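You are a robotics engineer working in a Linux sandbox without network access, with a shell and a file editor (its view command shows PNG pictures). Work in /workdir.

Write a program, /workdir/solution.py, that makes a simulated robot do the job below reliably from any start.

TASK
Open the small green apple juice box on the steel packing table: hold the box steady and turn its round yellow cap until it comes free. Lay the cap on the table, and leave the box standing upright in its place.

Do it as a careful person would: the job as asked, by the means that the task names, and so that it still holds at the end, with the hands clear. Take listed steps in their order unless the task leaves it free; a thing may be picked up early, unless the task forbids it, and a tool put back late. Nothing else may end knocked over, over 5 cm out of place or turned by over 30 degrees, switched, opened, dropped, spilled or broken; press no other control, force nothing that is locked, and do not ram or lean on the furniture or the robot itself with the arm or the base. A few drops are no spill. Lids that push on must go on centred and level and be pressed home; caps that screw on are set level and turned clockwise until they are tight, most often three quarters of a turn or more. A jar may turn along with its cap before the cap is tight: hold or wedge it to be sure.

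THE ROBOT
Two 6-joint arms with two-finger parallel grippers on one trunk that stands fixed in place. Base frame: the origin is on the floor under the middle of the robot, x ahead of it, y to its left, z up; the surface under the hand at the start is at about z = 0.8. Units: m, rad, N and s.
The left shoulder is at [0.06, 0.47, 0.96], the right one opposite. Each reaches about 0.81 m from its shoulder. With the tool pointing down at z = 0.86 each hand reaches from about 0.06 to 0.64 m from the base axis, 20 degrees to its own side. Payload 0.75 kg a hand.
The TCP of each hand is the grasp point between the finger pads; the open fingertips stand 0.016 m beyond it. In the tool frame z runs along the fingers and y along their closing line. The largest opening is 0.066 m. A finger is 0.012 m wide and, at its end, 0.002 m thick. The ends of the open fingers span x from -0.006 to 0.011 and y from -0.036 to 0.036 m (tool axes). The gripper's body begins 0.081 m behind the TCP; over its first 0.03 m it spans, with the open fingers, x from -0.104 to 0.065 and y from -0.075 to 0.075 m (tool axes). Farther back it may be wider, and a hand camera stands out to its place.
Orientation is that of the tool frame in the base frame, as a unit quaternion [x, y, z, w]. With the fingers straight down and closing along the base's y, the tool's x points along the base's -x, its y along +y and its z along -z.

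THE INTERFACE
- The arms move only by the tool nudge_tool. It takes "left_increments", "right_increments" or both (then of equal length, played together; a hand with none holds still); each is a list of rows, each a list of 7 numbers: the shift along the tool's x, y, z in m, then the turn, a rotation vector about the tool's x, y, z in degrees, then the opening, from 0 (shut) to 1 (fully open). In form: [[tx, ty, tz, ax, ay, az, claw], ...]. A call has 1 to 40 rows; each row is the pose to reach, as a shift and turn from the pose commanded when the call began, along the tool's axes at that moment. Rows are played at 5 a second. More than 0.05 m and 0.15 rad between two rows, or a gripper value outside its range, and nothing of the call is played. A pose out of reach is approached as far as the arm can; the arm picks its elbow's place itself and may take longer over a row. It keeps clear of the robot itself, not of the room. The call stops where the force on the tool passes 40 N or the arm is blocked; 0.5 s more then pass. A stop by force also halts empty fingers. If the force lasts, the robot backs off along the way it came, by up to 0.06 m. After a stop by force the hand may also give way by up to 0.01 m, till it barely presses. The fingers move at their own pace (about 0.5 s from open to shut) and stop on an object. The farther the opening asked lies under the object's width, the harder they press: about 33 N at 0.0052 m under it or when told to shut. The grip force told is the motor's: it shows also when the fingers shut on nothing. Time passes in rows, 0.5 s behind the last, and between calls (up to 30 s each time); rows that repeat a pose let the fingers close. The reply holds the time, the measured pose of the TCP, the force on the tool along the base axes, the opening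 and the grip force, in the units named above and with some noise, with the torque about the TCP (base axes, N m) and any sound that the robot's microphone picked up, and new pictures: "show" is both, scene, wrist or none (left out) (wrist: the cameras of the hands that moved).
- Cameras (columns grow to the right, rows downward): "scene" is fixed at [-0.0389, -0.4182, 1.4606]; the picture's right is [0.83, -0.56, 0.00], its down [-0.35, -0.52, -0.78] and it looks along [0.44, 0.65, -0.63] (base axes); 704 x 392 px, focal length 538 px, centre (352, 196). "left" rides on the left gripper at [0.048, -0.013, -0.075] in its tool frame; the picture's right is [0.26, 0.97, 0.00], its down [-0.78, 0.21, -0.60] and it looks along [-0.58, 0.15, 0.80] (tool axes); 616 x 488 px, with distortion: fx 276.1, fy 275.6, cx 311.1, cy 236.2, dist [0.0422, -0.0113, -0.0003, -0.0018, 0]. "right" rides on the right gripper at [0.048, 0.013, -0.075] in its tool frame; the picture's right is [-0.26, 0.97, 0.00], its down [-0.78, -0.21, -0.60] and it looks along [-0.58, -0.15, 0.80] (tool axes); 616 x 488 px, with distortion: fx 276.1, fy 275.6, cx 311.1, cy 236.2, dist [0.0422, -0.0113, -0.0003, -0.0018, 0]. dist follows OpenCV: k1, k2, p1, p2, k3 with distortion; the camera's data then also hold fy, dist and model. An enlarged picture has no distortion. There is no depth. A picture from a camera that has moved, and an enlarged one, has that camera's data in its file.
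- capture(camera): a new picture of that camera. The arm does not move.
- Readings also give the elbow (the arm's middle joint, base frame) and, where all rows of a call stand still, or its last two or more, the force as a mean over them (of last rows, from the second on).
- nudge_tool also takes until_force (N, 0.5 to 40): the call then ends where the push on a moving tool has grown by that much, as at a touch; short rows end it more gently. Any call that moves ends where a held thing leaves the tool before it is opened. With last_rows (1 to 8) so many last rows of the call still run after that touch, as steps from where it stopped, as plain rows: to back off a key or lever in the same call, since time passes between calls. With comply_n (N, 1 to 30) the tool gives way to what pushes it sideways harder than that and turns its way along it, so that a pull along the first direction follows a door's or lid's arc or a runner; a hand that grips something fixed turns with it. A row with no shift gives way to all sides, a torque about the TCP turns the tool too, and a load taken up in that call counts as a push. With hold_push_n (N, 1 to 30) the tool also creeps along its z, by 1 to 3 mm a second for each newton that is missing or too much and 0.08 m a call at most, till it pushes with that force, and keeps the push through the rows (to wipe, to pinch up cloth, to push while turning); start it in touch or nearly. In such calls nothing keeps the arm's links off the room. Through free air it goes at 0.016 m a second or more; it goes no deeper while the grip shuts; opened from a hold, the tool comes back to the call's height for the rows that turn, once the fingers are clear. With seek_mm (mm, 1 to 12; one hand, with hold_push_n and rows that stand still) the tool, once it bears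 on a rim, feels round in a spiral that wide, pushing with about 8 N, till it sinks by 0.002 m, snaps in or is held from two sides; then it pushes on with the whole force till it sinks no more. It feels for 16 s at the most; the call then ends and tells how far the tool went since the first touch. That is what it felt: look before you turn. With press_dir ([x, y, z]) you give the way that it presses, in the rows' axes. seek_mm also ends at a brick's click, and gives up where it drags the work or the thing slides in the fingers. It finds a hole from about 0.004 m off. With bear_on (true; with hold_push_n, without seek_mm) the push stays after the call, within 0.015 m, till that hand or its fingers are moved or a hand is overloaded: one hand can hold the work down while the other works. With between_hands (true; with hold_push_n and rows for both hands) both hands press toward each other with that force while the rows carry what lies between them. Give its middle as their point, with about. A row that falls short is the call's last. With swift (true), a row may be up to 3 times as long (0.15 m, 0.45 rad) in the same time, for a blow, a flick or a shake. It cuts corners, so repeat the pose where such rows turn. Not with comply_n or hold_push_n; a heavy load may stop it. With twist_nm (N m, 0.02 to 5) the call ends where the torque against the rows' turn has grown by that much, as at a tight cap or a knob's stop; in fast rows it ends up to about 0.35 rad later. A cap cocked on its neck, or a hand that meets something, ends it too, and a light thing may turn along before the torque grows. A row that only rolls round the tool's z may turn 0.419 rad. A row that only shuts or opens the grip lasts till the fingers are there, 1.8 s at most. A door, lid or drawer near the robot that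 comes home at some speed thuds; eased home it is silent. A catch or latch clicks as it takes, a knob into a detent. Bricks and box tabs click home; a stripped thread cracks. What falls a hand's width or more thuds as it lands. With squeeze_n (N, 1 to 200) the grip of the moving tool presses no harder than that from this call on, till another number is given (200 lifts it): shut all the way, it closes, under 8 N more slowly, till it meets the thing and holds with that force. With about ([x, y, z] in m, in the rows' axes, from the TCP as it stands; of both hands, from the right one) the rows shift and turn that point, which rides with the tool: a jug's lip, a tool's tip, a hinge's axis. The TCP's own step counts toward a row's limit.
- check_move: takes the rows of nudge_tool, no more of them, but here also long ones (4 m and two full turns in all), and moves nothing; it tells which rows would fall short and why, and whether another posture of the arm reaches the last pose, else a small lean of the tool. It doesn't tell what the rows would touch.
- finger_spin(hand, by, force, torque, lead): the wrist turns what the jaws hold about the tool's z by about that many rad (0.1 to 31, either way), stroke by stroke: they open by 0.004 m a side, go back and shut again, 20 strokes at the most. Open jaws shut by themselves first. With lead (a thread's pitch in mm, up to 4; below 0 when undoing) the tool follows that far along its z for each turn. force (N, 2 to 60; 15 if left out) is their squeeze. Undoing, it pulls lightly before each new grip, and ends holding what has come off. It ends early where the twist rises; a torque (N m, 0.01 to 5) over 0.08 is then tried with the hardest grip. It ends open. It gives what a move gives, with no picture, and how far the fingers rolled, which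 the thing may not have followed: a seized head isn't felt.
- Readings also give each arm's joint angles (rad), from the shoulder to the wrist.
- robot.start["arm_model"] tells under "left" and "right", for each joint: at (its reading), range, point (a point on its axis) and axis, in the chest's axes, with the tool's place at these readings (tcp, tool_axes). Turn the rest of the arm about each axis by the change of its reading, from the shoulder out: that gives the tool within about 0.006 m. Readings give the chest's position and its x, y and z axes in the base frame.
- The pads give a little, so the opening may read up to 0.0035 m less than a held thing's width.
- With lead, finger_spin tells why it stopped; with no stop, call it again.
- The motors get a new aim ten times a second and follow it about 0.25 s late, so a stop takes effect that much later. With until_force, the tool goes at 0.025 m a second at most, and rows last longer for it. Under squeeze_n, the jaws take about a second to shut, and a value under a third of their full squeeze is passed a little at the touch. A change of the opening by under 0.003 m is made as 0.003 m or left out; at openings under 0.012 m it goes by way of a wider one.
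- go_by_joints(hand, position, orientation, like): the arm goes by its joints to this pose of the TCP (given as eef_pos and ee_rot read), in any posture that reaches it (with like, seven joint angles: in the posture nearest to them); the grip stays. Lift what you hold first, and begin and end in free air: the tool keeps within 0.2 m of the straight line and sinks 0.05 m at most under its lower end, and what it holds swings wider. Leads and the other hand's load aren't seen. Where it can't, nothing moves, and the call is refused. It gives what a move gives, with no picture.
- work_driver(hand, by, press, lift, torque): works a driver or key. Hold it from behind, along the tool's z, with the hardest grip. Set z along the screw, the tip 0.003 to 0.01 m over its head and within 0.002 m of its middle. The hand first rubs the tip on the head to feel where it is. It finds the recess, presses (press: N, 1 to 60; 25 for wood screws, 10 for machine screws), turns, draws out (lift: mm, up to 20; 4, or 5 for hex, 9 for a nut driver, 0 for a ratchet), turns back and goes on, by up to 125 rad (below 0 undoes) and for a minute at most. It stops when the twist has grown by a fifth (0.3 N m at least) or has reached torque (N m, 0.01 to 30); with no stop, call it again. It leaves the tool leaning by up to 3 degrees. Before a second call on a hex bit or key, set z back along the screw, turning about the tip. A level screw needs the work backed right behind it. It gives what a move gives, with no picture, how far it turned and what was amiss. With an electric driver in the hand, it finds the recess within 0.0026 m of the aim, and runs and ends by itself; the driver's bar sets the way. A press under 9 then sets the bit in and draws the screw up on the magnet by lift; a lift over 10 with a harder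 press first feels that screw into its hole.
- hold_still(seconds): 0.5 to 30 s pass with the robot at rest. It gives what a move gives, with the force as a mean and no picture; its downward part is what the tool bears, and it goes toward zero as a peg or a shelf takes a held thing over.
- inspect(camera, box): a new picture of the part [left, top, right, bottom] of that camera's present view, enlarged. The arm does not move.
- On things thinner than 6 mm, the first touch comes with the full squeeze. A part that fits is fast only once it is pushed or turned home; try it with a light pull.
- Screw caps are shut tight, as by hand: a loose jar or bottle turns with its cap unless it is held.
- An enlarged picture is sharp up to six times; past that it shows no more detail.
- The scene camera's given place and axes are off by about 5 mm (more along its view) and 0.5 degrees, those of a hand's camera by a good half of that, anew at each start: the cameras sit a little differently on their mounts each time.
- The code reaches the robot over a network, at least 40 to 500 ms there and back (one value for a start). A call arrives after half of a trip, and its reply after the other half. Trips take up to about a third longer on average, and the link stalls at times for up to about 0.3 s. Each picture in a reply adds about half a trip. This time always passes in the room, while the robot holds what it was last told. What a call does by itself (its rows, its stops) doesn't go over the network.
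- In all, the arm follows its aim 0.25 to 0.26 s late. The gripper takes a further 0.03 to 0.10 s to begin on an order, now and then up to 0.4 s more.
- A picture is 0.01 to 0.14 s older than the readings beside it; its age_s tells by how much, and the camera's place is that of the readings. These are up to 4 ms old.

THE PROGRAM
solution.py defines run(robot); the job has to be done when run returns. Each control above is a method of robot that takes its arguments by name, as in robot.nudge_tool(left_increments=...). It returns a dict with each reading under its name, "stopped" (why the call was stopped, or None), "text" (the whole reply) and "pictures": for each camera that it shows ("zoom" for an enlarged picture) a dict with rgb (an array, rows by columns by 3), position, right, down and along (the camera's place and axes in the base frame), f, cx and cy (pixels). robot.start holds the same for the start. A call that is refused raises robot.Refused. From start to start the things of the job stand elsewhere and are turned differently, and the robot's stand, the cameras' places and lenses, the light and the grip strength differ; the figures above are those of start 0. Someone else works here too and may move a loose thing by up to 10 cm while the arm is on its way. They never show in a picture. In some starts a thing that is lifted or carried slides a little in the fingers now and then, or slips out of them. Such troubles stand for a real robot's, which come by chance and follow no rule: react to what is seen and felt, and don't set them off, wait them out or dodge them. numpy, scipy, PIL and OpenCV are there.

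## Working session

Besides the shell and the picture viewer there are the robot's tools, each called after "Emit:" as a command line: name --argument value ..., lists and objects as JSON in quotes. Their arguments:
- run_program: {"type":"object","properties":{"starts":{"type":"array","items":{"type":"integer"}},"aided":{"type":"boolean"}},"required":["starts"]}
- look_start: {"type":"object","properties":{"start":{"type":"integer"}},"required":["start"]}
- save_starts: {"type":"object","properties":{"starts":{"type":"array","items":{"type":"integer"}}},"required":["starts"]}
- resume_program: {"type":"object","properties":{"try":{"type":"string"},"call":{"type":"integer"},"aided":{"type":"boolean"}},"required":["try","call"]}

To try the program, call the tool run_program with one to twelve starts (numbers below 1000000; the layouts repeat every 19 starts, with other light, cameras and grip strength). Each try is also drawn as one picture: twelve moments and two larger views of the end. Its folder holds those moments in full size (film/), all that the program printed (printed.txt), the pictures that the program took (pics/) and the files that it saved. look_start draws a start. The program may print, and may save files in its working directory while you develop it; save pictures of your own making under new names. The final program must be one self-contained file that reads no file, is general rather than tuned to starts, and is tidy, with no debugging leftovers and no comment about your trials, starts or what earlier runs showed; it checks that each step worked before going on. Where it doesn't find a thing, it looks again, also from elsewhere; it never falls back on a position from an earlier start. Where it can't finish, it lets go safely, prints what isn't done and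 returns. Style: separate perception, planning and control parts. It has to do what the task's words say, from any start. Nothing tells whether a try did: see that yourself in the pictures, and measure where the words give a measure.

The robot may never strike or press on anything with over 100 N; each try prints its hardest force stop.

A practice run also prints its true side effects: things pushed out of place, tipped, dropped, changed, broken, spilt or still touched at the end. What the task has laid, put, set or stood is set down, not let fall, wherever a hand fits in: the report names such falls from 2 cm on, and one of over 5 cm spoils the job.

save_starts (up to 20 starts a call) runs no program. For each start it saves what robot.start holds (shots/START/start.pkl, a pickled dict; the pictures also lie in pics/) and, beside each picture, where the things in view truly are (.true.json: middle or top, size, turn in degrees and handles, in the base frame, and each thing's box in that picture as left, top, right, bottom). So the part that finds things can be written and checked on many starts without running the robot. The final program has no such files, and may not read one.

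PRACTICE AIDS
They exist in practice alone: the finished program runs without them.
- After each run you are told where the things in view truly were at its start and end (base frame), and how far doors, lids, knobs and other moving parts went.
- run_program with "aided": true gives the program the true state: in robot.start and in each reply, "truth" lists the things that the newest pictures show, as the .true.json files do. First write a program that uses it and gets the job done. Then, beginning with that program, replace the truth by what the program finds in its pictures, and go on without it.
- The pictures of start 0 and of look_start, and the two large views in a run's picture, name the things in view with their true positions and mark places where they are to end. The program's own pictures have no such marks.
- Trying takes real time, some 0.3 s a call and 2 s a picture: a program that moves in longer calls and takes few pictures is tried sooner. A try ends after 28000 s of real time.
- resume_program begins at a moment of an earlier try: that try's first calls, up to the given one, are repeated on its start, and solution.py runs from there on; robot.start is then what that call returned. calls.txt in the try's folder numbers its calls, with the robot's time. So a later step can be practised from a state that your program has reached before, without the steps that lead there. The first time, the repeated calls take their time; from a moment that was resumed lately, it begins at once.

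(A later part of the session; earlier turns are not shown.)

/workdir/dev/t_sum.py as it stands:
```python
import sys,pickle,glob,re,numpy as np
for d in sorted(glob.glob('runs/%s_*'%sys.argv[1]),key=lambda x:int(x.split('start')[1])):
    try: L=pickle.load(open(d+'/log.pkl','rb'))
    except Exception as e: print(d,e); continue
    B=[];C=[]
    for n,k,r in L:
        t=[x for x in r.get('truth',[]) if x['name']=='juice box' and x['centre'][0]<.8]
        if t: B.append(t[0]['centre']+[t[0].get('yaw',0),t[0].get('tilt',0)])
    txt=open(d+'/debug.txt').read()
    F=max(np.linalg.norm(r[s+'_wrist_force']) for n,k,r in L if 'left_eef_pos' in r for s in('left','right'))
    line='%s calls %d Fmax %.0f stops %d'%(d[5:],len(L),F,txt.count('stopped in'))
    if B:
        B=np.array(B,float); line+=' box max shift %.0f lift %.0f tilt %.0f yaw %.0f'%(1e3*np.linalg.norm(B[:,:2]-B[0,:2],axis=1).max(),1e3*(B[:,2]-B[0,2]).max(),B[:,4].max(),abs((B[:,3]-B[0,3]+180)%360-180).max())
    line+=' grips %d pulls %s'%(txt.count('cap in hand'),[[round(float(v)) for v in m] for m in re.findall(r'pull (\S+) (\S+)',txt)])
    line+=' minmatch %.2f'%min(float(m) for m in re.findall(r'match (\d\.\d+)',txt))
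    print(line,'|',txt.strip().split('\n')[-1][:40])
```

Emit:
run_program --starts '[0,1,4,9,13,5,18,14]' --aided true

```text
start 0: the program ran to its end; ended at 162 s after 172 calls; force stops 0; side effects: none; picture: runs/013_start0/film.png
truly, at the start (base frame, m): juice box middle [0.319, -0.011, 0.859], turned -63.0 degrees; lid middle [0.319, -0.011, 0.916], turned -63.0 degrees; void slip middle [0.51, -0.17, 0.8], its own corners [[0.468, -0.11, 0.8], [0.477, -0.235, 0.8], [0.552, -0.23, 0.8], [0.543, -0.105, 0.8]], 100% lying open; tare key middle [0.517, 0.17, 0.841], slid to -0.0 (shut 0.0, open 0.002); rubber stamp middle [0.51, 0.07, 0.839], turned -90.0 degrees; marker pen middle [0.472, 0.25, 0.809], turned -90.0 degrees; label roll middle [0.58, -0.15, 0.838], turned -90.0 degrees; packing slip middle [0.52, -0.03, 0.8], turned -90.0 degrees; print key middle [0.677, -0.045, 0.89], slid to -0.0 (shut 0.0, open 0.002); nut bag middle [0.6, -0.33, 0.815]
truly, at the end (base frame, m): juice box middle [0.322, -0.013, 0.859], turned -63.0 degrees; lid middle [0.338, -0.076, 0.805], turned -63.0 degrees; tare key middle [0.517, 0.17, 0.841], slid to -0.0 (shut 0.0, open 0.002); void slip middle [0.51, -0.17, 0.8], its own corners [[0.468, -0.11, 0.8], [0.477, -0.235, 0.8], [0.552, -0.23, 0.8], [0.543, -0.105, 0.8]], 100% lying open; rubber stamp middle [0.51, 0.07, 0.839], turned -90.0 degrees; marker pen middle [0.472, 0.25, 0.809], turned -90.0 degrees; label roll middle [0.58, -0.15, 0.838], turned -90.0 degrees; packing slip middle [0.52, -0.03, 0.8], turned -90.0 degrees; print key middle [0.677, -0.045, 0.89], slid to -0.0 (shut 0.0, open 0.002); nut bag middle [0.6, -0.33, 0.815]
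truly, parts that move: tare key slides from 0 (shut) to 2 (open) mm: -0 at the start, -0 to -0 on the way, -0 at the end; print key slides from 0 (shut) to 2 (open) mm: -0 at the start, -0 to -0 on the way, -0 at the end; printer lid turns from 0 (shut) to 100 (open) degrees: -0 at the start, -0 to -0 on the way, -0 at the end
Note: fault drop_carry:0.5
Note: INJECTED drop at [339.1 -79.9 961.2] 0.0
Not done: the cap is not laid flat on the table.

start 1: the program ran to its end; ended at 156 s after 131 calls; force stops 0; side effects: none; picture: runs/013_start1/film.png
truly, at the start (base frame, m): juice box middle [0.339, -0.035, 0.859], turned -162.0 degrees; lid middle [0.339, -0.035, 0.916], turned -162.0 degrees; rubber stamp middle [0.56, 0.07, 0.839], turned -90.0 degrees; tare key middle [0.567, 0.17, 0.841], slid to -0.0 (shut 0.0, open 0.002); marker pen middle [0.522, 0.25, 0.809], turned -90.0 degrees; void slip middle [0.56, -0.17, 0.8], its own corners [[0.518, -0.11, 0.8], [0.527, -0.235, 0.8], [0.602, -0.23, 0.8], [0.593, -0.105, 0.8]], 100% lying open; packing slip middle [0.57, -0.03, 0.8], turned -90.0 degrees; label roll middle [0.63, -0.15, 0.838], turned -90.0 degrees
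truly, at the end (base frame, m): juice box middle [0.329, -0.02, 0.859], turned -130.0 degrees; lid middle [0.347, -0.186, 0.805], turned 147.0 degrees; void slip middle [0.56, -0.17, 0.8], its own corners [[0.518, -0.11, 0.8], [0.527, -0.235, 0.8], [0.602, -0.23, 0.8], [0.593, -0.105, 0.8]], 100% lying open; packing slip middle [0.57, -0.03, 0.8], turned -90.0 degrees; label roll middle [0.63, -0.15, 0.838], turned -90.0 degrees
truly, parts that move: tare key slides from 0 (shut) to 2 (open) mm: -0 at the start, -0 to -0 on the way, -0 at the end; print key slides from 0 (shut) to 2 (open) mm: -0 at the start, -0 to -0 on the way, -0 at the end
Note: fault drop_pull:3
Note: INJECTED drop at [341.7 -40.7 973. ] 0.0
Not done: the box is open, but out of its place.

start 4: the program ran to its end; ended at 122 s after 100 calls; force stops 0; side effects: juice/cap on the floor; picture: runs/013_start4/film.png
truly, at the start (base frame, m): juice box middle [0.35, 0.116, 0.859], turned -170.0 degrees; lid middle [0.35, 0.116, 0.916], turned -170.0 degrees; packing slip middle [0.52, 0.02, 0.8], turned -90.0 degrees; marker pen middle [0.472, 0.3, 0.809], turned -90.0 degrees; void slip middle [0.51, -0.12, 0.8], its own corners [[0.468, -0.06, 0.8], [0.477, -0.185, 0.8], [0.552, -0.18, 0.8], [0.543, -0.055, 0.8]], 100% lying open; tare key middle [0.517, 0.22, 0.841], slid to -0.0 (shut 0.0, open 0.002); rubber stamp middle [0.51, 0.12, 0.839], turned -90.0 degrees; label roll middle [0.58, -0.1, 0.838], turned -90.0 degrees; print key middle [0.677, 0.005, 0.89], slid to -0.0 (shut 0.0, open 0.002); parcel scale middle [0.638, 0.3, 0.826], turned -90.0 degrees; nut bag middle [0.6, -0.28, 0.815]; label printer middle [0.727, 0.04, 0.844], turned -90.0 degrees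; ink pad middle [0.715, -0.135, 0.808], turned -90.0 degrees; printer lid middle [0.763, 0.04, 0.903], turned to -0.0 degrees (shut 0.0, open 100.0); label roll middle [0.762, 0.04, 0.847], turned -90.0 degrees
truly, at the end (base frame, m): juice box middle [0.352, 0.12, 0.859], turned -172.0 degrees; packing slip middle [0.52, 0.02, 0.8], turned -90.0 degrees; void slip middle [0.51, -0.12, 0.8], its own corners [[0.468, -0.06, 0.8], [0.477, -0.185, 0.8], [0.552, -0.18, 0.8], [0.543, -0.055, 0.8]], 100% lying open; marker pen middle [0.472, 0.3, 0.809], turned -90.0 degrees; rubber stamp middle [0.51, 0.12, 0.839], turned -90.0 degrees; tare key middle [0.517, 0.22, 0.841], slid to -0.0 (shut 0.0, open 0.002); label roll middle [0.58, -0.1, 0.838], turned -90.0 degrees; print key middle [0.677, 0.005, 0.89], slid to -0.0 (shut 0.0, open 0.002); parcel scale middle [0.638, 0.3, 0.826], turned -90.0 degrees; nut bag middle [0.6, -0.28, 0.815]; label printer middle [0.727, 0.04, 0.844], turned -90.0 degrees; ink pad middle [0.715, -0.135, 0.808], turned -90.0 degrees; printer lid middle [0.763, 0.04, 0.903], turned to -0.0 degrees (shut 0.0, open 100.0); label roll middle [0.762, 0.04, 0.847], turned -90.0 degrees
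truly, parts that move: tare key slides from 0 (shut) to 2 (open) mm: -0 at the start, -0 to -0 on the way, -0 at the end; print key slides from 0 (shut) to 2 (open) mm: -0 at the start, -0 to -0 on the way, -0 at the end; printer lid turns from 0 (shut) to 100 (open) degrees: -0 at the start, -0 to -0 on the way, -0 at the end; long parcel carton right flap turns from 90 (shut) to -10 (open) degrees: 0 at the start, 0 to 0 on the way, 0 at the end; long parcel carton front flap turns from 90 (shut) to -10 (open) degrees: -10 at the start, -10 to -10 on the way, -10 at the end; tape gun roll turns from 0 (shut) to 360 (open) degrees: -0 at the start, -0 to -0 on the way, -0 at the end; tape gun roller turns from 0 (shut) to 360 (open) degrees: 0 at the start, 0 to 0 on the way, 0 at the end; sealer arm turns from -22 (shut) to 1 (open) degrees: -22 at the start, -22 to -22 on the way, -22 at the end
Note: fault drop_pull:1
Note: INJECTED drop at [349.2 117.5 948.2] 0.0
Not done: the cap slipped away and is not seen on the table.

start 9: the program ran to its end; ended at 110 s after 99 calls; force stops 0; side effects: none; picture: runs/013_start9/film.png
truly, at the start (base frame, m): juice box middle [0.371, -0.053, 0.859], turned 110.0 degrees; lid middle [0.371, -0.053, 0.916], turned 110.0 degrees; rubber stamp middle [0.51, 0.17, 0.839], turned -90.0 degrees; packing slip middle [0.52, 0.07, 0.8], turned -90.0 degrees; void slip middle [0.51, -0.07, 0.8], its own corners [[0.468, -0.01, 0.8], [0.477, -0.135, 0.8], [0.552, -0.13, 0.8], [0.543, -0.005, 0.8]], 100% lying open; tare key middle [0.517, 0.27, 0.841], slid to -0.0 (shut 0.0, open 0.002); label roll middle [0.58, -0.05, 0.838], turned -90.0 degrees; print key middle [0.677, 0.055, 0.89], slid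 to -0.0 (shut 0.0, open 0.002); marker pen middle [0.472, 0.35, 0.809], turned -90.0 degrees; label printer middle [0.727, 0.09, 0.844], turned -90.0 degrees; printer lid middle [0.763, 0.09, 0.903], turned to -0.0 degrees (shut 0.0, open 100.0); ink pad middle [0.715, -0.085, 0.808], turned -90.0 degrees; nut bag middle [0.6, -0.23, 0.815]; label roll middle [0.762, 0.09, 0.847], turned -90.0 degrees; parcel scale middle [0.638, 0.35, 0.826], turned -90.0 degrees
truly, at the end (base frame, m): juice box middle [0.377, -0.055, 0.859], turned 107.0 degrees; rubber stamp middle [0.51, 0.17, 0.839], turned -90.0 degrees; packing slip middle [0.52, 0.07, 0.8], turned -90.0 degrees; void slip middle [0.51, -0.07, 0.8], its own corners [[0.468, -0.01, 0.8], [0.477, -0.135, 0.8], [0.552, -0.13, 0.8], [0.543, -0.005, 0.8]], 100% lying open; tare key middle [0.517, 0.27, 0.841], slid to -0.0 (shut 0.0, open 0.002); label roll middle [0.58, -0.05, 0.838], turned -90.0 degrees; lid middle [0.35, -0.2, 0.805], turned -21.0 degrees; print key middle [0.677, 0.055, 0.89], slid to -0.0 (shut 0.0, open 0.002); marker pen middle [0.472, 0.35, 0.809], turned -90.0 degrees; label printer middle [0.727, 0.09, 0.844], turned -90.0 degrees; printer lid middle [0.763, 0.09, 0.903], turned to -0.0 degrees (shut 0.0, open 100.0); ink pad middle [0.715, -0.085, 0.808], turned -90.0 degrees; nut bag middle [0.6, -0.23, 0.815]; label roll middle [0.762, 0.09, 0.847], turned -90.0 degrees; parcel scale middle [0.638, 0.35, 0.826], turned -90.0 degrees
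truly, parts that move: tare key slides from 0 (shut) to 2 (open) mm: -0 at the start, -0 to -0 on the way, -0 at the end; print key slides from 0 (shut) to 2 (open) mm: -0 at the start, -0 to -0 on the way, -0 at the end; printer lid turns from 0 (shut) to 100 (open) degrees: -0 at the start, -0 to -0 on the way, -0 at the end; tape gun roller turns from 0 (shut) to 360 (open) degrees: 0 at the start, 0 to 0 on the way, 0 at the end; tape gun roll turns from 0 (shut) to 360 (open) degrees: -0 at the start, -0 to -0 on the way, -0 at the end
Note: fault moved:0.07:-0.07:1
Note: INJECTED offset
Done: the box stands open in its place and its cap lies on the table.

start 13: the program ran to its end; ended at 128 s after 100 calls; force stops 0; side effects: none; picture: runs/013_start13/film.png
truly, at the start (base frame, m): juice box middle [0.338, -0.115, 0.859], turned -137.0 degrees; lid middle [0.338, -0.115, 0.916], turned -137.0 degrees; rubber stamp middle [0.51, 0.07, 0.839], turned -90.0 degrees; tare key middle [0.517, 0.17, 0.841], slid to -0.0 (shut 0.0, open 0.002); packing slip middle [0.52, -0.03, 0.8], turned -90.0 degrees; marker pen middle [0.472, 0.25, 0.809], turned -90.0 degrees; void slip middle [0.51, -0.17, 0.8], its own corners [[0.468, -0.11, 0.8], [0.477, -0.235, 0.8], [0.552, -0.23, 0.8], [0.543, -0.105, 0.8]], 100% lying open; label roll middle [0.58, -0.15, 0.838], turned -90.0 degrees; print key middle [0.677, -0.045, 0.89], slid to -0.0 (shut 0.0, open 0.002); parcel scale middle [0.638, 0.25, 0.826], turned -90.0 degrees; label printer middle [0.727, -0.01, 0.844], turned -90.0 degrees; printer lid middle [0.763, -0.01, 0.903], turned to -0.0 degrees (shut 0.0, open 100.0)
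truly, at the end (base frame, m): juice box middle [0.337, -0.119, 0.859], turned -140.0 degrees; rubber stamp middle [0.51, 0.07, 0.839], turned -90.0 degrees; tare key middle [0.517, 0.17, 0.841], slid to -0.0 (shut 0.0, open 0.002); packing slip middle [0.52, -0.03, 0.8], turned -90.0 degrees; marker pen middle [0.472, 0.25, 0.809], turned -90.0 degrees; void slip middle [0.51, -0.17, 0.8], its own corners [[0.468, -0.11, 0.8], [0.477, -0.235, 0.8], [0.552, -0.23, 0.8], [0.543, -0.105, 0.8]], 100% lying open; lid middle [0.351, -0.256, 0.805], turned 58.0 degrees; label roll middle [0.58, -0.15, 0.838], turned -90.0 degrees; print key middle [0.677, -0.045, 0.89], slid to -0.0 (shut 0.0, open 0.002); parcel scale middle [0.638, 0.25, 0.826], turned -90.0 degrees; label printer middle [0.727, -0.01, 0.844], turned -90.0 degrees; printer lid middle [0.763, -0.01, 0.903], turned to -0.0 degrees (shut 0.0, open 100.0)
truly, parts that move: tare key slides from 0 (shut) to 2 (open) mm: -0 at the start, -0 to -0 on the way, -0 at the end; print key slides from 0 (shut) to 2 (open) mm: -0 at the start, -0 to -0 on the way, -0 at the end; printer lid turns from 0 (shut) to 100 (open) degrees: -0 at the start, -0 to -0 on the way, -0 at the end; tape gun roller turns from 0 (shut) to 360 (open) degrees: 0 at the start, 0 to 0 on the way, 0 at the end; tape gun roll turns from 0 (shut) to 360 (open) degrees: -0 at the start, -0 to -0 on the way, -0 at the end
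Note: fault early
Done: the box stands open in its place and its cap lies on the table.

start 5: the program ran to its end; ended at 126 s after 90 calls; force stops 0; side effects: none; picture: runs/013_start5/film.png
truly, at the start (base frame, m): juice box middle [0.398, 0.092, 0.859], turned -99.0 degrees; lid middle [0.398, 0.092, 0.916], turned -99.0 degrees; void slip middle [0.51, -0.12, 0.8], its own corners [[0.468, -0.06, 0.8], [0.477, -0.185, 0.8], [0.552, -0.18, 0.8], [0.543, -0.055, 0.8]], 100% lying open; label roll middle [0.58, -0.1, 0.838], turned -90.0 degrees; packing slip middle [0.52, 0.02, 0.8], turned -90.0 degrees; rubber stamp middle [0.51, 0.12, 0.839], turned -90.0 degrees; tare key middle [0.517, 0.22, 0.841], slid to -0.0 (shut 0.0, open 0.002); marker pen middle [0.472, 0.3, 0.809], turned -90.0 degrees; print key middle [0.677, 0.005, 0.89], slid to -0.0 (shut 0.0, open 0.002); nut bag middle [0.6, -0.28, 0.815]; ink pad middle [0.715, -0.135, 0.808], turned -90.0 degrees; label printer middle [0.727, 0.04, 0.844], turned -90.0 degrees
truly, at the end (base frame, m): juice box middle [0.4, 0.089, 0.859], turned -96.0 degrees; void slip middle [0.51, -0.12, 0.8], its own corners [[0.468, -0.06, 0.8], [0.477, -0.185, 0.8], [0.552, -0.18, 0.8], [0.543, -0.055, 0.8]], 100% lying open; label roll middle [0.58, -0.1, 0.838], turned -90.0 degrees; packing slip middle [0.52, 0.02, 0.8], turned -90.0 degrees; lid middle [0.351, 0.267, 0.805], turned -94.0 degrees; rubber stamp middle [0.51, 0.12, 0.839], turned -90.0 degrees; tare key middle [0.517, 0.22, 0.841], slid to -0.0 (shut 0.0, open 0.002); print key middle [0.677, 0.005, 0.89], slid to -0.0 (shut 0.0, open 0.002); nut bag middle [0.6, -0.28, 0.815]; marker pen middle [0.472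, 0.3, 0.809], turned -90.0 degrees; ink pad middle [0.715, -0.135, 0.808], turned -90.0 degrees; label printer middle [0.727, 0.04, 0.844], turned -90.0 degrees
truly, parts that move: tare key slides from 0 (shut) to 2 (open) mm: -0 at the start, -0 to -0 on the way, -0 at the end; print key slides from 0 (shut) to 2 (open) mm: -0 at the start, -0 to -0 on the way, -0 at the end; printer lid turns from 0 (shut) to 100 (open) degrees: -0 at the start, -0 to -0 on the way, -0 at the end; long parcel carton right flap turns from 90 (shut) to -10 (open) degrees: 0 at the start, 0 to 0 on the way, 0 at the end
Note: fault shift
Done: the box stands open in its place and its cap lies on the table.

start 18: the program ran to its end; ended at 137 s after 91 calls; force stops 0; side effects: none; picture: runs/013_start18/film.png
truly, at the start (base frame, m): juice box middle [0.39, -0.03, 0.859], turned -54.0 degrees; lid middle [0.39, -0.03, 0.916], turned -54.0 degrees; rubber stamp middle [0.51, 0.17, 0.839], turned -90.0 degrees; packing slip middle [0.52, 0.07, 0.8], turned -90.0 degrees; tare key middle [0.517, 0.27, 0.841], slid to -0.0 (shut 0.0, open 0.002); void slip middle [0.51, -0.07, 0.8], its own corners [[0.468, -0.01, 0.8], [0.477, -0.135, 0.8], [0.552, -0.13, 0.8], [0.543, -0.005, 0.8]], 100% lying open; label roll middle [0.58, -0.05, 0.838], turned -90.0 degrees; marker pen middle [0.472, 0.35, 0.809], turned -90.0 degrees; print key middle [0.677, 0.055, 0.89], slid to -0.0 (shut 0.0, open 0.002); nut bag middle [0.6, -0.23, 0.815]; label printer middle [0.727, 0.09, 0.844], turned -90.0 degrees; parcel scale middle [0.638, 0.35, 0.826], turned -90.0 degrees; printer lid middle [0.763, 0.09, 0.903], turned to -0.0 degrees (shut 0.0, open 100.0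)
truly, at the end (base frame, m): juice box middle [0.395, -0.031, 0.859], turned -56.0 degrees; lid middle [0.347, -0.156, 0.805], turned 143.0 degrees; rubber stamp middle [0.51, 0.17, 0.839], turned -90.0 degrees; packing slip middle [0.52, 0.07, 0.8], turned -90.0 degrees; tare key middle [0.517, 0.27, 0.841], slid to -0.0 (shut 0.0, open 0.002); void slip middle [0.51, -0.07, 0.8], its own corners [[0.468, -0.01, 0.8], [0.477, -0.135, 0.8], [0.552, -0.13, 0.8], [0.543, -0.005, 0.8]], 100% lying open; marker pen middle [0.472, 0.35, 0.809], turned -90.0 degrees; label roll middle [0.58, -0.05, 0.838], turned -90.0 degrees; print key middle [0.677, 0.055, 0.89], slid to -0.0 (shut 0.0, open 0.002); nut bag middle [0.6, -0.23, 0.815]; label printer middle [0.727, 0.09, 0.844], turned -90.0 degrees; parcel scale middle [0.638, 0.35, 0.826], turned -90.0 degrees; printer lid middle [0.763, 0.09, 0.903], turned to -0.0 degrees (shut 0.0, open 100.0)
truly, parts that move: tare key slides from 0 (shut) to 2 (open) mm: -0 at the start, -0 to -0 on the way, -0 at the end; print key slides from 0 (shut) to 2 (open) mm: -0 at the start, -0 to -0 on the way, -0 at the end; printer lid turns from 0 (shut) to 100 (open) degrees: -0 at the start, -0 to -0 on the way, -0 at the end; tape gun roller turns from 0 (shut) to 360 (open) degrees: 0 at the start, 0 to 0 on the way, 0 at the end; tape gun roll turns from 0 (shut) to 360 (open) degrees: -0 at the start, -0 to -0 on the way, -0 at the end
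Note: fault blind
Done: the box stands open in its place and its cap lies on the table.

start 14: the program ran to its end; ended at 109 s after 95 calls; force stops 0; side effects: none; picture: runs/013_start14/film.png
truly, at the start (base frame, m): juice box middle [0.37, -0.074, 0.859], turned -5.0 degrees; lid middle [0.37, -0.074, 0.916], turned -5.0 degrees; rubber stamp middle [0.51, 0.07, 0.839], turned -90.0 degrees; tare key middle [0.517, 0.17, 0.841], slid to -0.0 (shut 0.0, open 0.002); packing slip middle [0.52, -0.03, 0.8], turned -90.0 degrees; marker pen middle [0.472, 0.25, 0.809], turned -90.0 degrees; void slip middle [0.51, -0.17, 0.8], its own corners [[0.468, -0.11, 0.8], [0.477, -0.235, 0.8], [0.552, -0.23, 0.8], [0.543, -0.105, 0.8]], 100% lying open; label roll middle [0.58, -0.15, 0.838], turned -90.0 degrees; print key middle [0.677, -0.045, 0.89], slid to -0.0 (shut 0.0, open 0.002); nut bag middle [0.6, -0.33, 0.815]
truly, at the end (base frame, m): juice box middle [0.372, -0.077, 0.859], turned -6.0 degrees; lid middle [0.348, -0.223, 0.805], turned -113.0 degrees; rubber stamp middle [0.51, 0.07, 0.839], turned -90.0 degrees; tare key middle [0.517, 0.17, 0.841], slid to -0.0 (shut 0.0, open 0.002); packing slip middle [0.52, -0.03, 0.8], turned -90.0 degrees; marker pen middle [0.472, 0.25, 0.809], turned -90.0 degrees; void slip middle [0.51, -0.17, 0.8], its own corners [[0.468, -0.11, 0.8], [0.477, -0.235, 0.8], [0.552, -0.23, 0.8], [0.543, -0.105, 0.8]], 100% lying open; label roll middle [0.58, -0.15, 0.838], turned -90.0 degrees; print key middle [0.677, -0.045, 0.89], slid to -0.0 (shut 0.0, open 0.002)
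truly, parts that move: tare key slides from 0 (shut) to 2 (open) mm: -0 at the start, -0 to -0 on the way, -0 at the end; print key slides from 0 (shut) to 2 (open) mm: -0 at the start, -0 to -0 on the way, -0 at the end; printer lid turns from 0 (shut) to 100 (open) degrees: -0 at the start, -0 to -0 on the way, -0 at the end
Note: fault moved:-0.06:0.06:2
Note: INJECTED offset
Note: INJECTED offset
Done: the box stands open in its place and its cap lies on the table.
```

```bash
cd /workdir; python3 dev/t_sum.py 013; grep -n -A45 INJECTED runs/013_start0/debug.txt | cut -c1-260
```

```text
013_start0 calls 173 Fmax 29 stops 0 box max shift 5 lift 1 tilt 3 yaw 0 grips 3 pulls [[7, 0], [24, 0], [28, 0]] minmatch 0.88 | Not done: the cap is not laid flat on th
013_start1 calls 132 Fmax 27 stops 0 box max shift 19 lift 3 tilt 17 yaw 34 grips 4 pulls [[12, 0], [18, 0], [38, 0], [9, 0], [25, 0], [32, 0]] minmatch 0.76 | Not done: the box is open, but out of it
013_start4 calls 101 Fmax 33 stops 0 box max shift 5 lift 1 tilt 3 yaw 2 grips 3 pulls [[15, 0]] minmatch 0.92 | Not done: the cap slipped away and is no
013_start5 calls 91 Fmax 25 stops 0 box max shift 50 lift 1 tilt 1 yaw 4 grips 3 pulls [[8, 0], [19, 0], [32, 0]] minmatch 0.86 | Done: the box stands open in its place a
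013_start9 calls 100 Fmax 29 stops 0 box max shift 7 lift 1 tilt 2 yaw 3 grips 3 pulls [[6, 0], [21, 0], [31, 0]] minmatch 0.83 | Done: the box stands open in its place a
013_start13 calls 101 Fmax 27 stops 0 box max shift 7 lift 9 tilt 3 yaw 3 grips 3 pulls [[3, 2], [9, 8], [4, 4], [8, 0], [21, 0], [33, 0]] minmatch 0.88 | Done: the box stands open in its place a
013_start14 calls 96 Fmax 25 stops 0 box max shift 4 lift 0 tilt 1 yaw 1 grips 3 pulls [[8, 0], [19, 0], [34, 0]] minmatch 0.80 | Done: the box stands open in its place a
013_start18 calls 92 Fmax 39 stops 0 box max shift 8 lift 0 tilt 1 yaw 2 grips 3 pulls [[10, 0], [22, 0], [30, 0]] minmatch 0.86 | Done: the box stands open in its place a
86:Note: INJECTED drop at [339.1 -79.9 961.2] 0.0
87-   #60 t69.9 nudge r n2  p[339.1 -80.  961. ] F[0.2 2.2 1.6] M[-0.27, 0.16, 0.03] w46.1 g0 q6 -2.18 
88-   #61 t72.9 nudge r n12  p[ 327.5 -122.3 1028.2] F[-1.6 -1.6 -9.8] M[0.24, -0.36, 0.03] w46.1 g0 q6 -0.66 
89-   #62 t76.0 nudge r n13  p[ 314.7 -166.5 1112.6] F[-0.8 -1.6 -9.4] M[0.35, -0.14, 0.03] w46.1 g0 q6 0.87 
90-   #63 t77.2 nudge r n2  p[ 315.4 -168.2 1115.1] F[ 2.6  1.1 -4.6] M[0.13, 0.07, 0.08] w66.0 g0 q6 0.88 
91-      TRUTH juice box [0.323, -0.014, 0.859] yaw -63.0 tilt 1 lid [0.338, -0.076, 0.805] yaw -63.0 tilt 0
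92-   #64 t78.2 nudge l n1  p[326.4  -9.4 874. ] F[-3.9  8.9  7.9] M[0.2, 0.09, -0.08] w36.6 g15 q6 0.03 
93-   #65 t79.3 nudge l n2  p[326.3  -9.6 874.1] F[-4.   7.1  6.1] M[-0.19, -0.07, -0.07] w65.6 g0 q6 0.03 
94-      TRUTH juice box [0.322, -0.013, 0.859] yaw -63.0 tilt 0 lid [0.338, -0.076, 0.805] yaw -63.0 tilt 0
95-   #66 t80.7 nudge l n4  p[302.5  35.6 884.1] F[  2.3  -8.1 -12.5] M[-0.39, -0.14, 0.04] w65.6 g0 q6 0.07 
96-   #67 t82.1 nudge l n4  p[282.9  75.9 904. ] F[  3.4  -8.2 -12.7] M[-0.38, -0.18, 0.04] w65.6 g0 q6 0.08 
97-   #68 t83.8 nudge l n5  p[250.7 131.2 936.9] F[  6.5  -7.8 -12.3] M[-0.36, -0.22, -0.04] w65.6 g0 q6 0.03 
98-   #69 t84.9 nudge l n3  p[248.5 130.6 989.4] F[ -0.5  -1.2 -12.2] M[-0.37, -0.14, -0.02] w65.6 g0 q6 0.08 
99-   #70 t88.2 go_by l n0  p[ 259.9  130.4 1102.9] F[ -8.6  15.  -10.2] M[-0.29, -0.31, -0.02] w65.6 g0 q6 1.04 
100-search scene capped False #72: mid [327.1  -8.  880. ] yaw 117.4 lean [-0. -0.] match 0.93 
101-patches scene [(array([340.7,  15.6, 800. ]), 1.23, 0.254), (array([355.8,  25.9, 800. ]), 1.02, 0.314), (array([338.1, -75.9, 800. ]), 0.82, 0.03)] near [327.1  -8.  800. ]
102-cap [341.8 -72.5 800. ] [0. 0. 1.] size 1.00 misfit 0.028
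103-   #78 t92.4 nudge r n8  p[333.7 -83.6 970.7] F[-11.3 -16.3  -4.5] M[-0.37, 0.17, 0.0] w66.0 g0 q6 0.00 
104-patches right [(array([340.8, -85.9, 800. ]), 0.98, 0.011), (array([321.5, -14.6, 800. ]), 1.06, 0.162)] near [341.8 -72.5 800. ]
105-cap [340.9 -85.9 800. ] [0. 0. 1.] size 1.00 misfit 0.005
106-pick 0.0 None
107-pick 0.6981317007977318 0.9391386451521322
108-   #81 t94.4 nudge r n6  p[339.1 -90.4 968.2] F[ 8.2 13.6  0.7] M[-0.24, 0.05, 0.0] w66.0 g0 q6 -0.01 
109-   #82 t96.0 nudge r n5  p[334.4 -91.7 872.2] F[2.6 3.2 6.2] M[-0.27, 0.28, -0.09] w66.0 g0 q6 0.12 
110-patches right [(array([332.8, -84.4, 800. ]), 0.92, 0.007)] near [340.9 -85.9 800. ]
111-cap [332.1 -84.9 800. ] [0. 0. 1.] size 0.95 misfit 0.031
112-   #85 t97.1 nudge r n1  p[331.2 -90.9 861.1] F[1.3 4.1 5.5] M[-0.36, 0.26, -0.13] w66.0 g0 q6 0.24 right hand out of reach, approached as far as the arm can: row 1 (row 1: the arm can't take that pose from this posture; short by 0.004 m and 0.0 rad)
113-   #86 t97.9 nudge r n1  p[330.1 -90.5 856.9] F[0.8 3.7 5.5] M[-0.35, 0.21, -0.15] w66.0 g0 q6 0.31 right hand out of reach, approached as far as the arm can: row 1 (row 1: the arm can't take that pose from this posture; short by 0.006 m and 0.0 rad)
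114-   #87 t98.7 nudge r n1  p[328.1 -91.2 851. ] F[0.4 4.  4.7] M[-0.38, 0.17, -0.17] w66.0 g0 q6 0.42 
115-patches right [(array([332.6, -86. , 800. ]), 0.91, 0.007)] near [332.1 -84.9 800. ]
116-cap [381.2 111.3 800. ] [-0.3  1.   0. ] size 0.61 misfit 0.066
117-cap [331.6 -86.7 800. ] [0. 0. 1.] size 0.93 misfit 0.036
118-   #90 t99.7 nudge r n5  p[326.7 -91.5 849.9] F[ 5.3  5.6 -3.7] M[0.36, -0.03, 0.04] w66.0 g0 q6 0.52 right hand out of reach, approached as far as the arm can: row 1 (row 1: the arm can't take that pose from this posture; short by 0.018 m and 0.0 rad)
119-   #91 t101.8 nudge r n6  p[325.7 -93.1 965.9] F[ -1.5  -0.8 -10.2] M[0.26, -0.25, 0.05] w66.0 g0 q6 0.07 
120-   #92 t104.3 nudge r n9  p[ 312.2 -161.9 1109.3] F[-12.3 -12.9 -13.2] M[0.21, -0.34, 0.02] w66.0 g0 q6 0.87 
121-search scene capped False #94: mid [327.1  -8.  880. ] yaw 117.5 lean [-0. -0.] match 0.93 
122-patches scene [(array([340.7,  15.9, 800. ]), 1.22, 0.248), (array([355.8,  25.9, 800. ]), 1.02, 0.314), (array([338., -76., 800.]), 0.82, 0.027)] near [327.1  -8.  800. ]
123-cap [341.8 -72.5 800. ] [0. 0. 1.] size 1.00 misfit 0.025
124-   #100 t108.3 nudge r n8  p[335.4 -81.8 968.2] F[ -9.7 -14.2  -2.7] M[-0.31, 0.3, -0.04] w66.0 g0 q6 0.00 
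125-patches right [(array([340.7, -85.8, 800. ]), 0.99, 0.007), (array([321.7, -15.5, 800. ]), 1.01, 0.153)] near [341.8 -72.5 800. ]
126-cap [340.7 -86.1 800. ] [0. 0. 1.] size 1.00 misfit 0.006
127-pick 0.0 None
128-pick 0.6981317007977318 0.9391675479489119
129-   #103 t110.5 nudge r n6  p[339.4 -90.2 967.6] F[ 7.9 13.9 -0.1] M[-0.38, 0.16, 0.03] w66.0 g0 q6 0.02 
130-   #104 t112.1 nudge r n5  p[339.6 -94.  871.4] F[3.3 3.3 6.4] M[-0.26, 0.27, -0.08] w66.0 g0 q6 0.07 
131-patches right [(array([333.1, -84.3, 800. ]), 0.92, 0.006), (array([321.1,  96.7, 800. ]), 0.67, 0.258)] near [340.7 -86.1 800. ]
```

View /workdir/runs/013_start0/sheet.png

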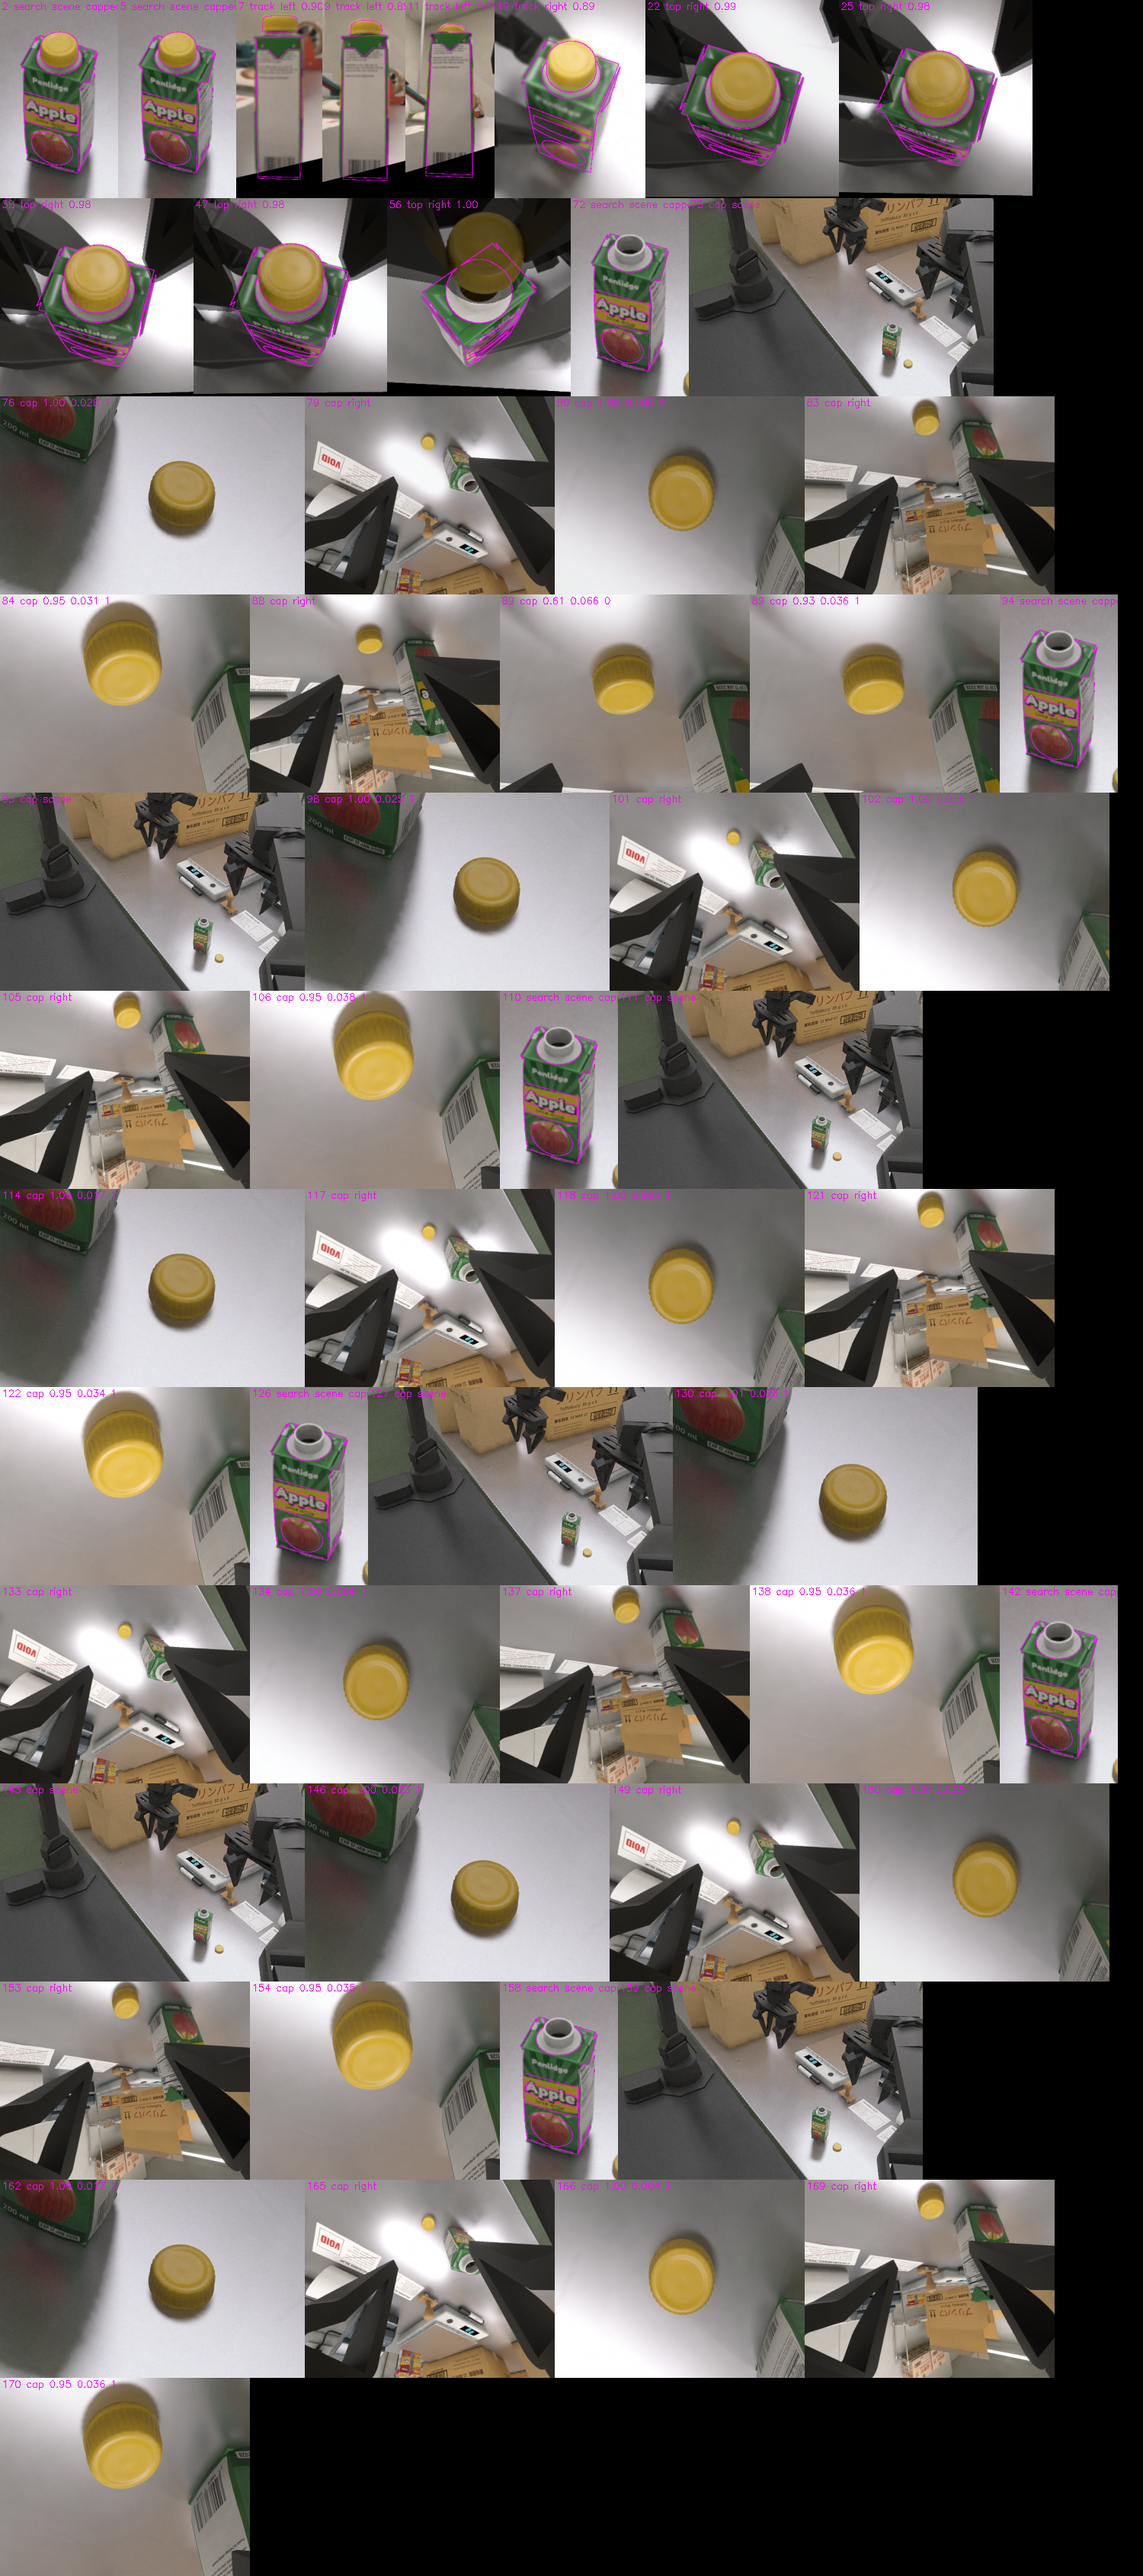

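```bash
cd /workdir; grep -n -A62 INJECTED runs/013_start1/debug.txt | cut -c1-200
```

```text
86:Note: INJECTED drop at [341.7 -40.7 973. ] 0.0
87-pull 38.39999999999999 -0.09999999999998899
88-   #59 t69.7 nudge r n2  p[341.7 -40.6 972.8] F[-1.2 -0.8  1.3] M[-0.17, 0.16, 0.02] w45.9 g0 q6 -2.02 
89-   #60 t72.7 nudge r n12  p[ 306.5  -77.2 1013.6] F[12.6 18.4  3.4] M[0.34, -0.18, 0.0] w45.9 g0 q6 -0.50 
90-   #61 t75.7 nudge r n12  p[ 264.  -119.4 1077.5] F[11.7 15.7  6. ] M[0.35, -0.11, 0.04] w45.9 g0 q6 1.04 
91-   #62 t76.8 nudge r n2  p[ 263.3 -120.3 1077.4] F[ 7.4 10.9  3. ] M[0.36, -0.09, 0.05] w65.8 g0 q6 1.04 
92-   #63 t77.8 nudge l n1  p[306.9 -60.  867.8] F[-4.9 11.3  7.6] M[0.34, 0.01, -0.02] w46.4 g15 q6 0.14 
93-      TRUTH juice box [0.341, -0.04, 0.86] yaw -161.0 tilt 2 lid [0.342, -0.042, 0.92] yaw -164.0 tilt 2
94-   #64 t79.0 nudge l n2  p[307.3 -60.2 868.5] F[-2.4  5.5  7.1] M[0.39, 0.03, -0.04] w66.0 g0 q6 0.14 
95-      TRUTH juice box [0.34, -0.038, 0.859] yaw -161.0 tilt 0 lid [0.34, -0.038, 0.919] yaw -164.0 tilt 0
96-   #65 t80.3 nudge l n4  p[286.6 -12.7 879.4] F[  5.9  -9.2 -11. ] M[-0.3, -0.1, -0.1] w66.0 g0 q6 0.10 
97-   #66 t81.5 nudge l n3  p[270.   26.4 889.5] F[  6.4  -8.2 -11.7] M[-0.31, -0.16, -0.08] w66.0 g0 q6 0.07 
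98-   #67 t83.5 nudge l n7  p[286.1 110.1 935.4] F[ 5.9 -9.3 -9.2] M[-0.29, -0.03, -0.03] w66.0 g0 q6 0.29 
99-   #68 t84.8 nudge l n3  p[287.4 112.3 989.8] F[  1.5   0.8 -10.8] M[-0.28, 0.02, -0.1] w66.0 g0 q6 0.52 
100-   #69 t88.1 go_by l n0  p[ 281.1   79.8 1071.5] F[ -8.9  16.7 -10.4] M[-0.22, -0.26, -0.06] w66.0 g0 q6 1.05 
101-search scene capped True #71: mid [338.9 -38.5 880. ] yaw 19.6 lean [-0. -0.] match 0.94 
102-Plan(holder='left', turner='right', heading=np.float64(-1.2279898955089301), shift=array([-0., -0., -0.]))
103-   #72 t93.3 go_by l n0  p[287.3 106.6 977.1] F[  7.7 -10.5  -4.2] M[0.26, 0.09, 0.27] w66.0 g0 q6 0.55 
104-search scene capped True #74: mid [338.9 -38.6 880. ] yaw 19.6 lean [-0. -0.] match 0.94 
105-   #75 t95.5 nudge l n3  p[288.3 109.  934.8] F[ 1.  -2.5  7.5] M[0.38, 0.07, 0.03] w66.0 g0 q6 0.31 
106-track left #76: mid [299.8 -57.3 871.3] yaw 18.7 lean [-1.5  2.6] match 0.90 moved [-39.2 -18.7  -8.7] deg [-2.6 -1.5 -1. ]
107-   #77 t97.4 nudge l n4  p[269.7  34.5 878.5] F[-4.   7.1  7.2] M[0.33, 0.07, -0.04] w66.0 g0 q6 0.06 
108-track left #78: mid [298.1 -65.7 880.7] yaw 14.5 lean [-1.5 -0.6] match 0.91 moved [-1.7 -8.5  9.5] deg [ 3.3 -0.1 -4.1]
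109-   #79 t98.8 nudge l n2  p[284.5 -10.  877.9] F[-6.4  9.4  5.8] M[-0.3, -0.09, 0.0] w66.0 g0 q6 0.12 
110-track left #80: mid [303.3 -62.5 880.5] yaw 11.6 lean [-1.7 -1.9] match 0.91 moved [ 5.2  3.2 -0.2] deg [ 1.4 -0.1 -2.9]
111-   #81 t100.5 nudge l n4  p[301.7 -57.2 869. ] F[-5.8  9.3  7. ] M[-0.16, -0.02, -0.01] w66.0 g0 q6 0.17 
112-box in hand [-2.2  0.9  5. ]
113-   #82 t101.3 nudge l n1  p[302.  -57.5 869.8] F[-0.5  2.8  0.8] M[0.32, -0.03, -0.02] w66.0 g0 q6 0.17 
114-   #83 t103.3 nudge l n3 {'squeeze_n': 16} p[302.6 -57.5 869.8] F[-1.5  4.5 -0.3] M[-0.3, -0.1, -0.12] w46.4 g16 q6 0.18 
115-      TRUTH juice box [0.336, -0.039, 0.859] yaw -163.0 tilt 1 lid [0.336, -0.039, 0.919] yaw -166.0 tilt 1
116-   #84 t104.1 nudge l n1  p[303.7 -60.5 869.5] F[-4.8  9.4 12.3] M[0.37, 0.04, -0.03] w46.4 g15 q6 0.16 
117-      TRUTH juice box [0.338, -0.041, 0.86] yaw -164.0 tilt 2 lid [0.339, -0.044, 0.919] yaw -167.0 tilt 2
118-      TRUTH juice box [0.338, -0.041, 0.86] yaw -164.0 tilt 3 lid [0.339, -0.044, 0.919] yaw -167.0 tilt 3
119-   #86 t105.5 nudge r n2  p[ 261.6 -121.5 1079.6] F[ 0.7  1.3 -2.1] M[0.0, -0.07, -0.02] w45.9 g0 q6 1.04 
120-      TRUTH juice box [0.338, -0.042, 0.86] yaw -164.0 tilt 3 lid [0.339, -0.044, 0.92] yaw -167.0 tilt 3
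121-   #87 t107.6 nudge r n8  p[ 294.6 -104.8 1023.3] F[-0.9 -0.6  3.8] M[-0.38, 0.11, -0.01] w45.9 g0 q6 0.01 
122-      TRUTH juice box [0.338, -0.042, 0.86] yaw -164.0 tilt 3 lid [0.339, -0.045, 0.92] yaw -167.0 tilt 3
123-track right #88: mid [328.3 -42.5 886.9] yaw 19.7 lean [3.8 2. ] match 0.95 moved [-10.6  -4.    6.9] deg [-2.   3.9  0.1]
124-   #89 t109.5 nudge r n4  p[335.1 -39.3 974.7] F[-13.6 -21.5  -7.4] M[0.19, -0.24, 0.03] w45.9 g0 q6 0.12 
125-top right #91: mid [330.7 -40.5 883.3] yaw 18.6 lean [10.  -2.4] match 0.98 moved [ 2.4  2.1 -3.6] deg [ 4.3  6.2 -1.8]
126-   #92 t111.0 nudge r n2  p[342.  -40.9 937.4] F[3.2 4.5 6.8] M[-0.36, 0.15, 0.04] w45.9 g0 q6 0.06 
127-      TRUTH juice box [0.338, -0.042, 0.86] yaw -164.0 tilt 3 lid [0.34, -0.045, 0.92] yaw -167.0 tilt 3
128-top right #94: mid [334.3 -40.4 882.2] yaw 18.3 lean [ 6.4 -4.2] match 0.99 moved [ 3.6  0.  -1.1] deg [ 1.7 -3.7 -0.3]
129-   #95 t112.4 nudge r n1  p[342.  -42.2 931.5] F[1.9 3.5 5.2] M[-0.26, 0.07, 0.03] w45.9 g0 q6 0.05 
130-      TRUTH juice box [0.339, -0.042, 0.86] yaw -164.0 tilt 3 lid [0.34, -0.045, 0.92] yaw -167.0 tilt 3
131-   #96 t113.2 nudge r n1  p[341.9 -45.3 933.4] F[-13.8 -17.8  -4.6] M[0.3, -0.15, -0.11] w45.9 g0 q6 0.04 
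132-   #97 t114.0 nudge r n1  p[342.4 -40.8 934.7] F[-5.6 -7.6 -0.3] M[-0.32, 0.15, 0.09] w45.9 g0 q6 0.05 
133-   #98 t114.8 nudge r n1  p[341.2 -42.8 934. ] F[3.8 6.  3. ] M[0.19, -0.29, -0.06] w45.9 g0 q6 0.04 
134-   #99 t116.2 nudge r n3 {'squeeze_n': 35} p[341.1 -43.1 933.9] F[2.2 3.7 4.3] M[0.24, -0.12, -0.04] w26.4 g33 q6 0.04 
135-      TRUTH juice box [0.338, -0.043, 0.86] yaw -164.0 tilt 3 lid [0.339, -0.045, 0.919] yaw -167.0 tilt 2
136-cap in hand [ 0.4 -0.6 13.8]
137-   #100 t117.0 nudge r n1  p[341.1 -43.2 933.9] F[2.6 3.1 2.3] M[-0.13, 0.31, 0.04] w26.4 g33 q6 0.04 
138-   #101 t121.0 nudge r n17  p[343.3 -44.8 935.5] F[2.6 1.3 5.4] M[0.01, -0.13, -0.14] w26.2 g33 q6 -2.04 
139-      TRUTH juice box [0.339, -0.033, 0.861] yaw -128.0 tilt 17 lid [0.35, -0.047, 0.919] yaw -92.0 tilt 19
140-   #102 t122.3 nudge r n3  p[341.6 -44.3 945. ] F[ -8.9 -11.4  -5.8] M[0.32, -0.28, -0.04] w26.2 g33 q6 -2.03 
141-      TRUTH juice box [0.336, -0.035, 0.862] yaw -128.0 tilt 15 lid [0.348, -0.046, 0.929] yaw -92.0 tilt 20
142-pull 9.499999999999954 -0.19999999999997797
143-   #103 t123.3 nudge r n2  p[345.3 -44.6 960.7] F[-13.9 -17.4  -5.7] M[0.29, -0.14, -0.04] w26.2 g32 q6 -2.02 
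144-      TRUTH juice box [0.335, -0.035, 0.862] yaw -128.0 tilt 15 lid [0.352, -0.047, 0.945] yaw -92.0 tilt 19
145-pull 25.2 -0.29999999999996696
146-   #104 t124.3 nudge r n2  p[343.2 -45.2 967.7] F[-10.4 -12.6  -5.6] M[0.17, -0.26, -0.04] w26.2 g33 q6 -2.02 
147-      TRUTH juice box [0.335, -0.035, 0.862] yaw -128.0 tilt 15 lid [0.35, -0.047, 0.951] yaw -92.0 tilt 20
148-pull 32.2 -0.29999999999996696
```

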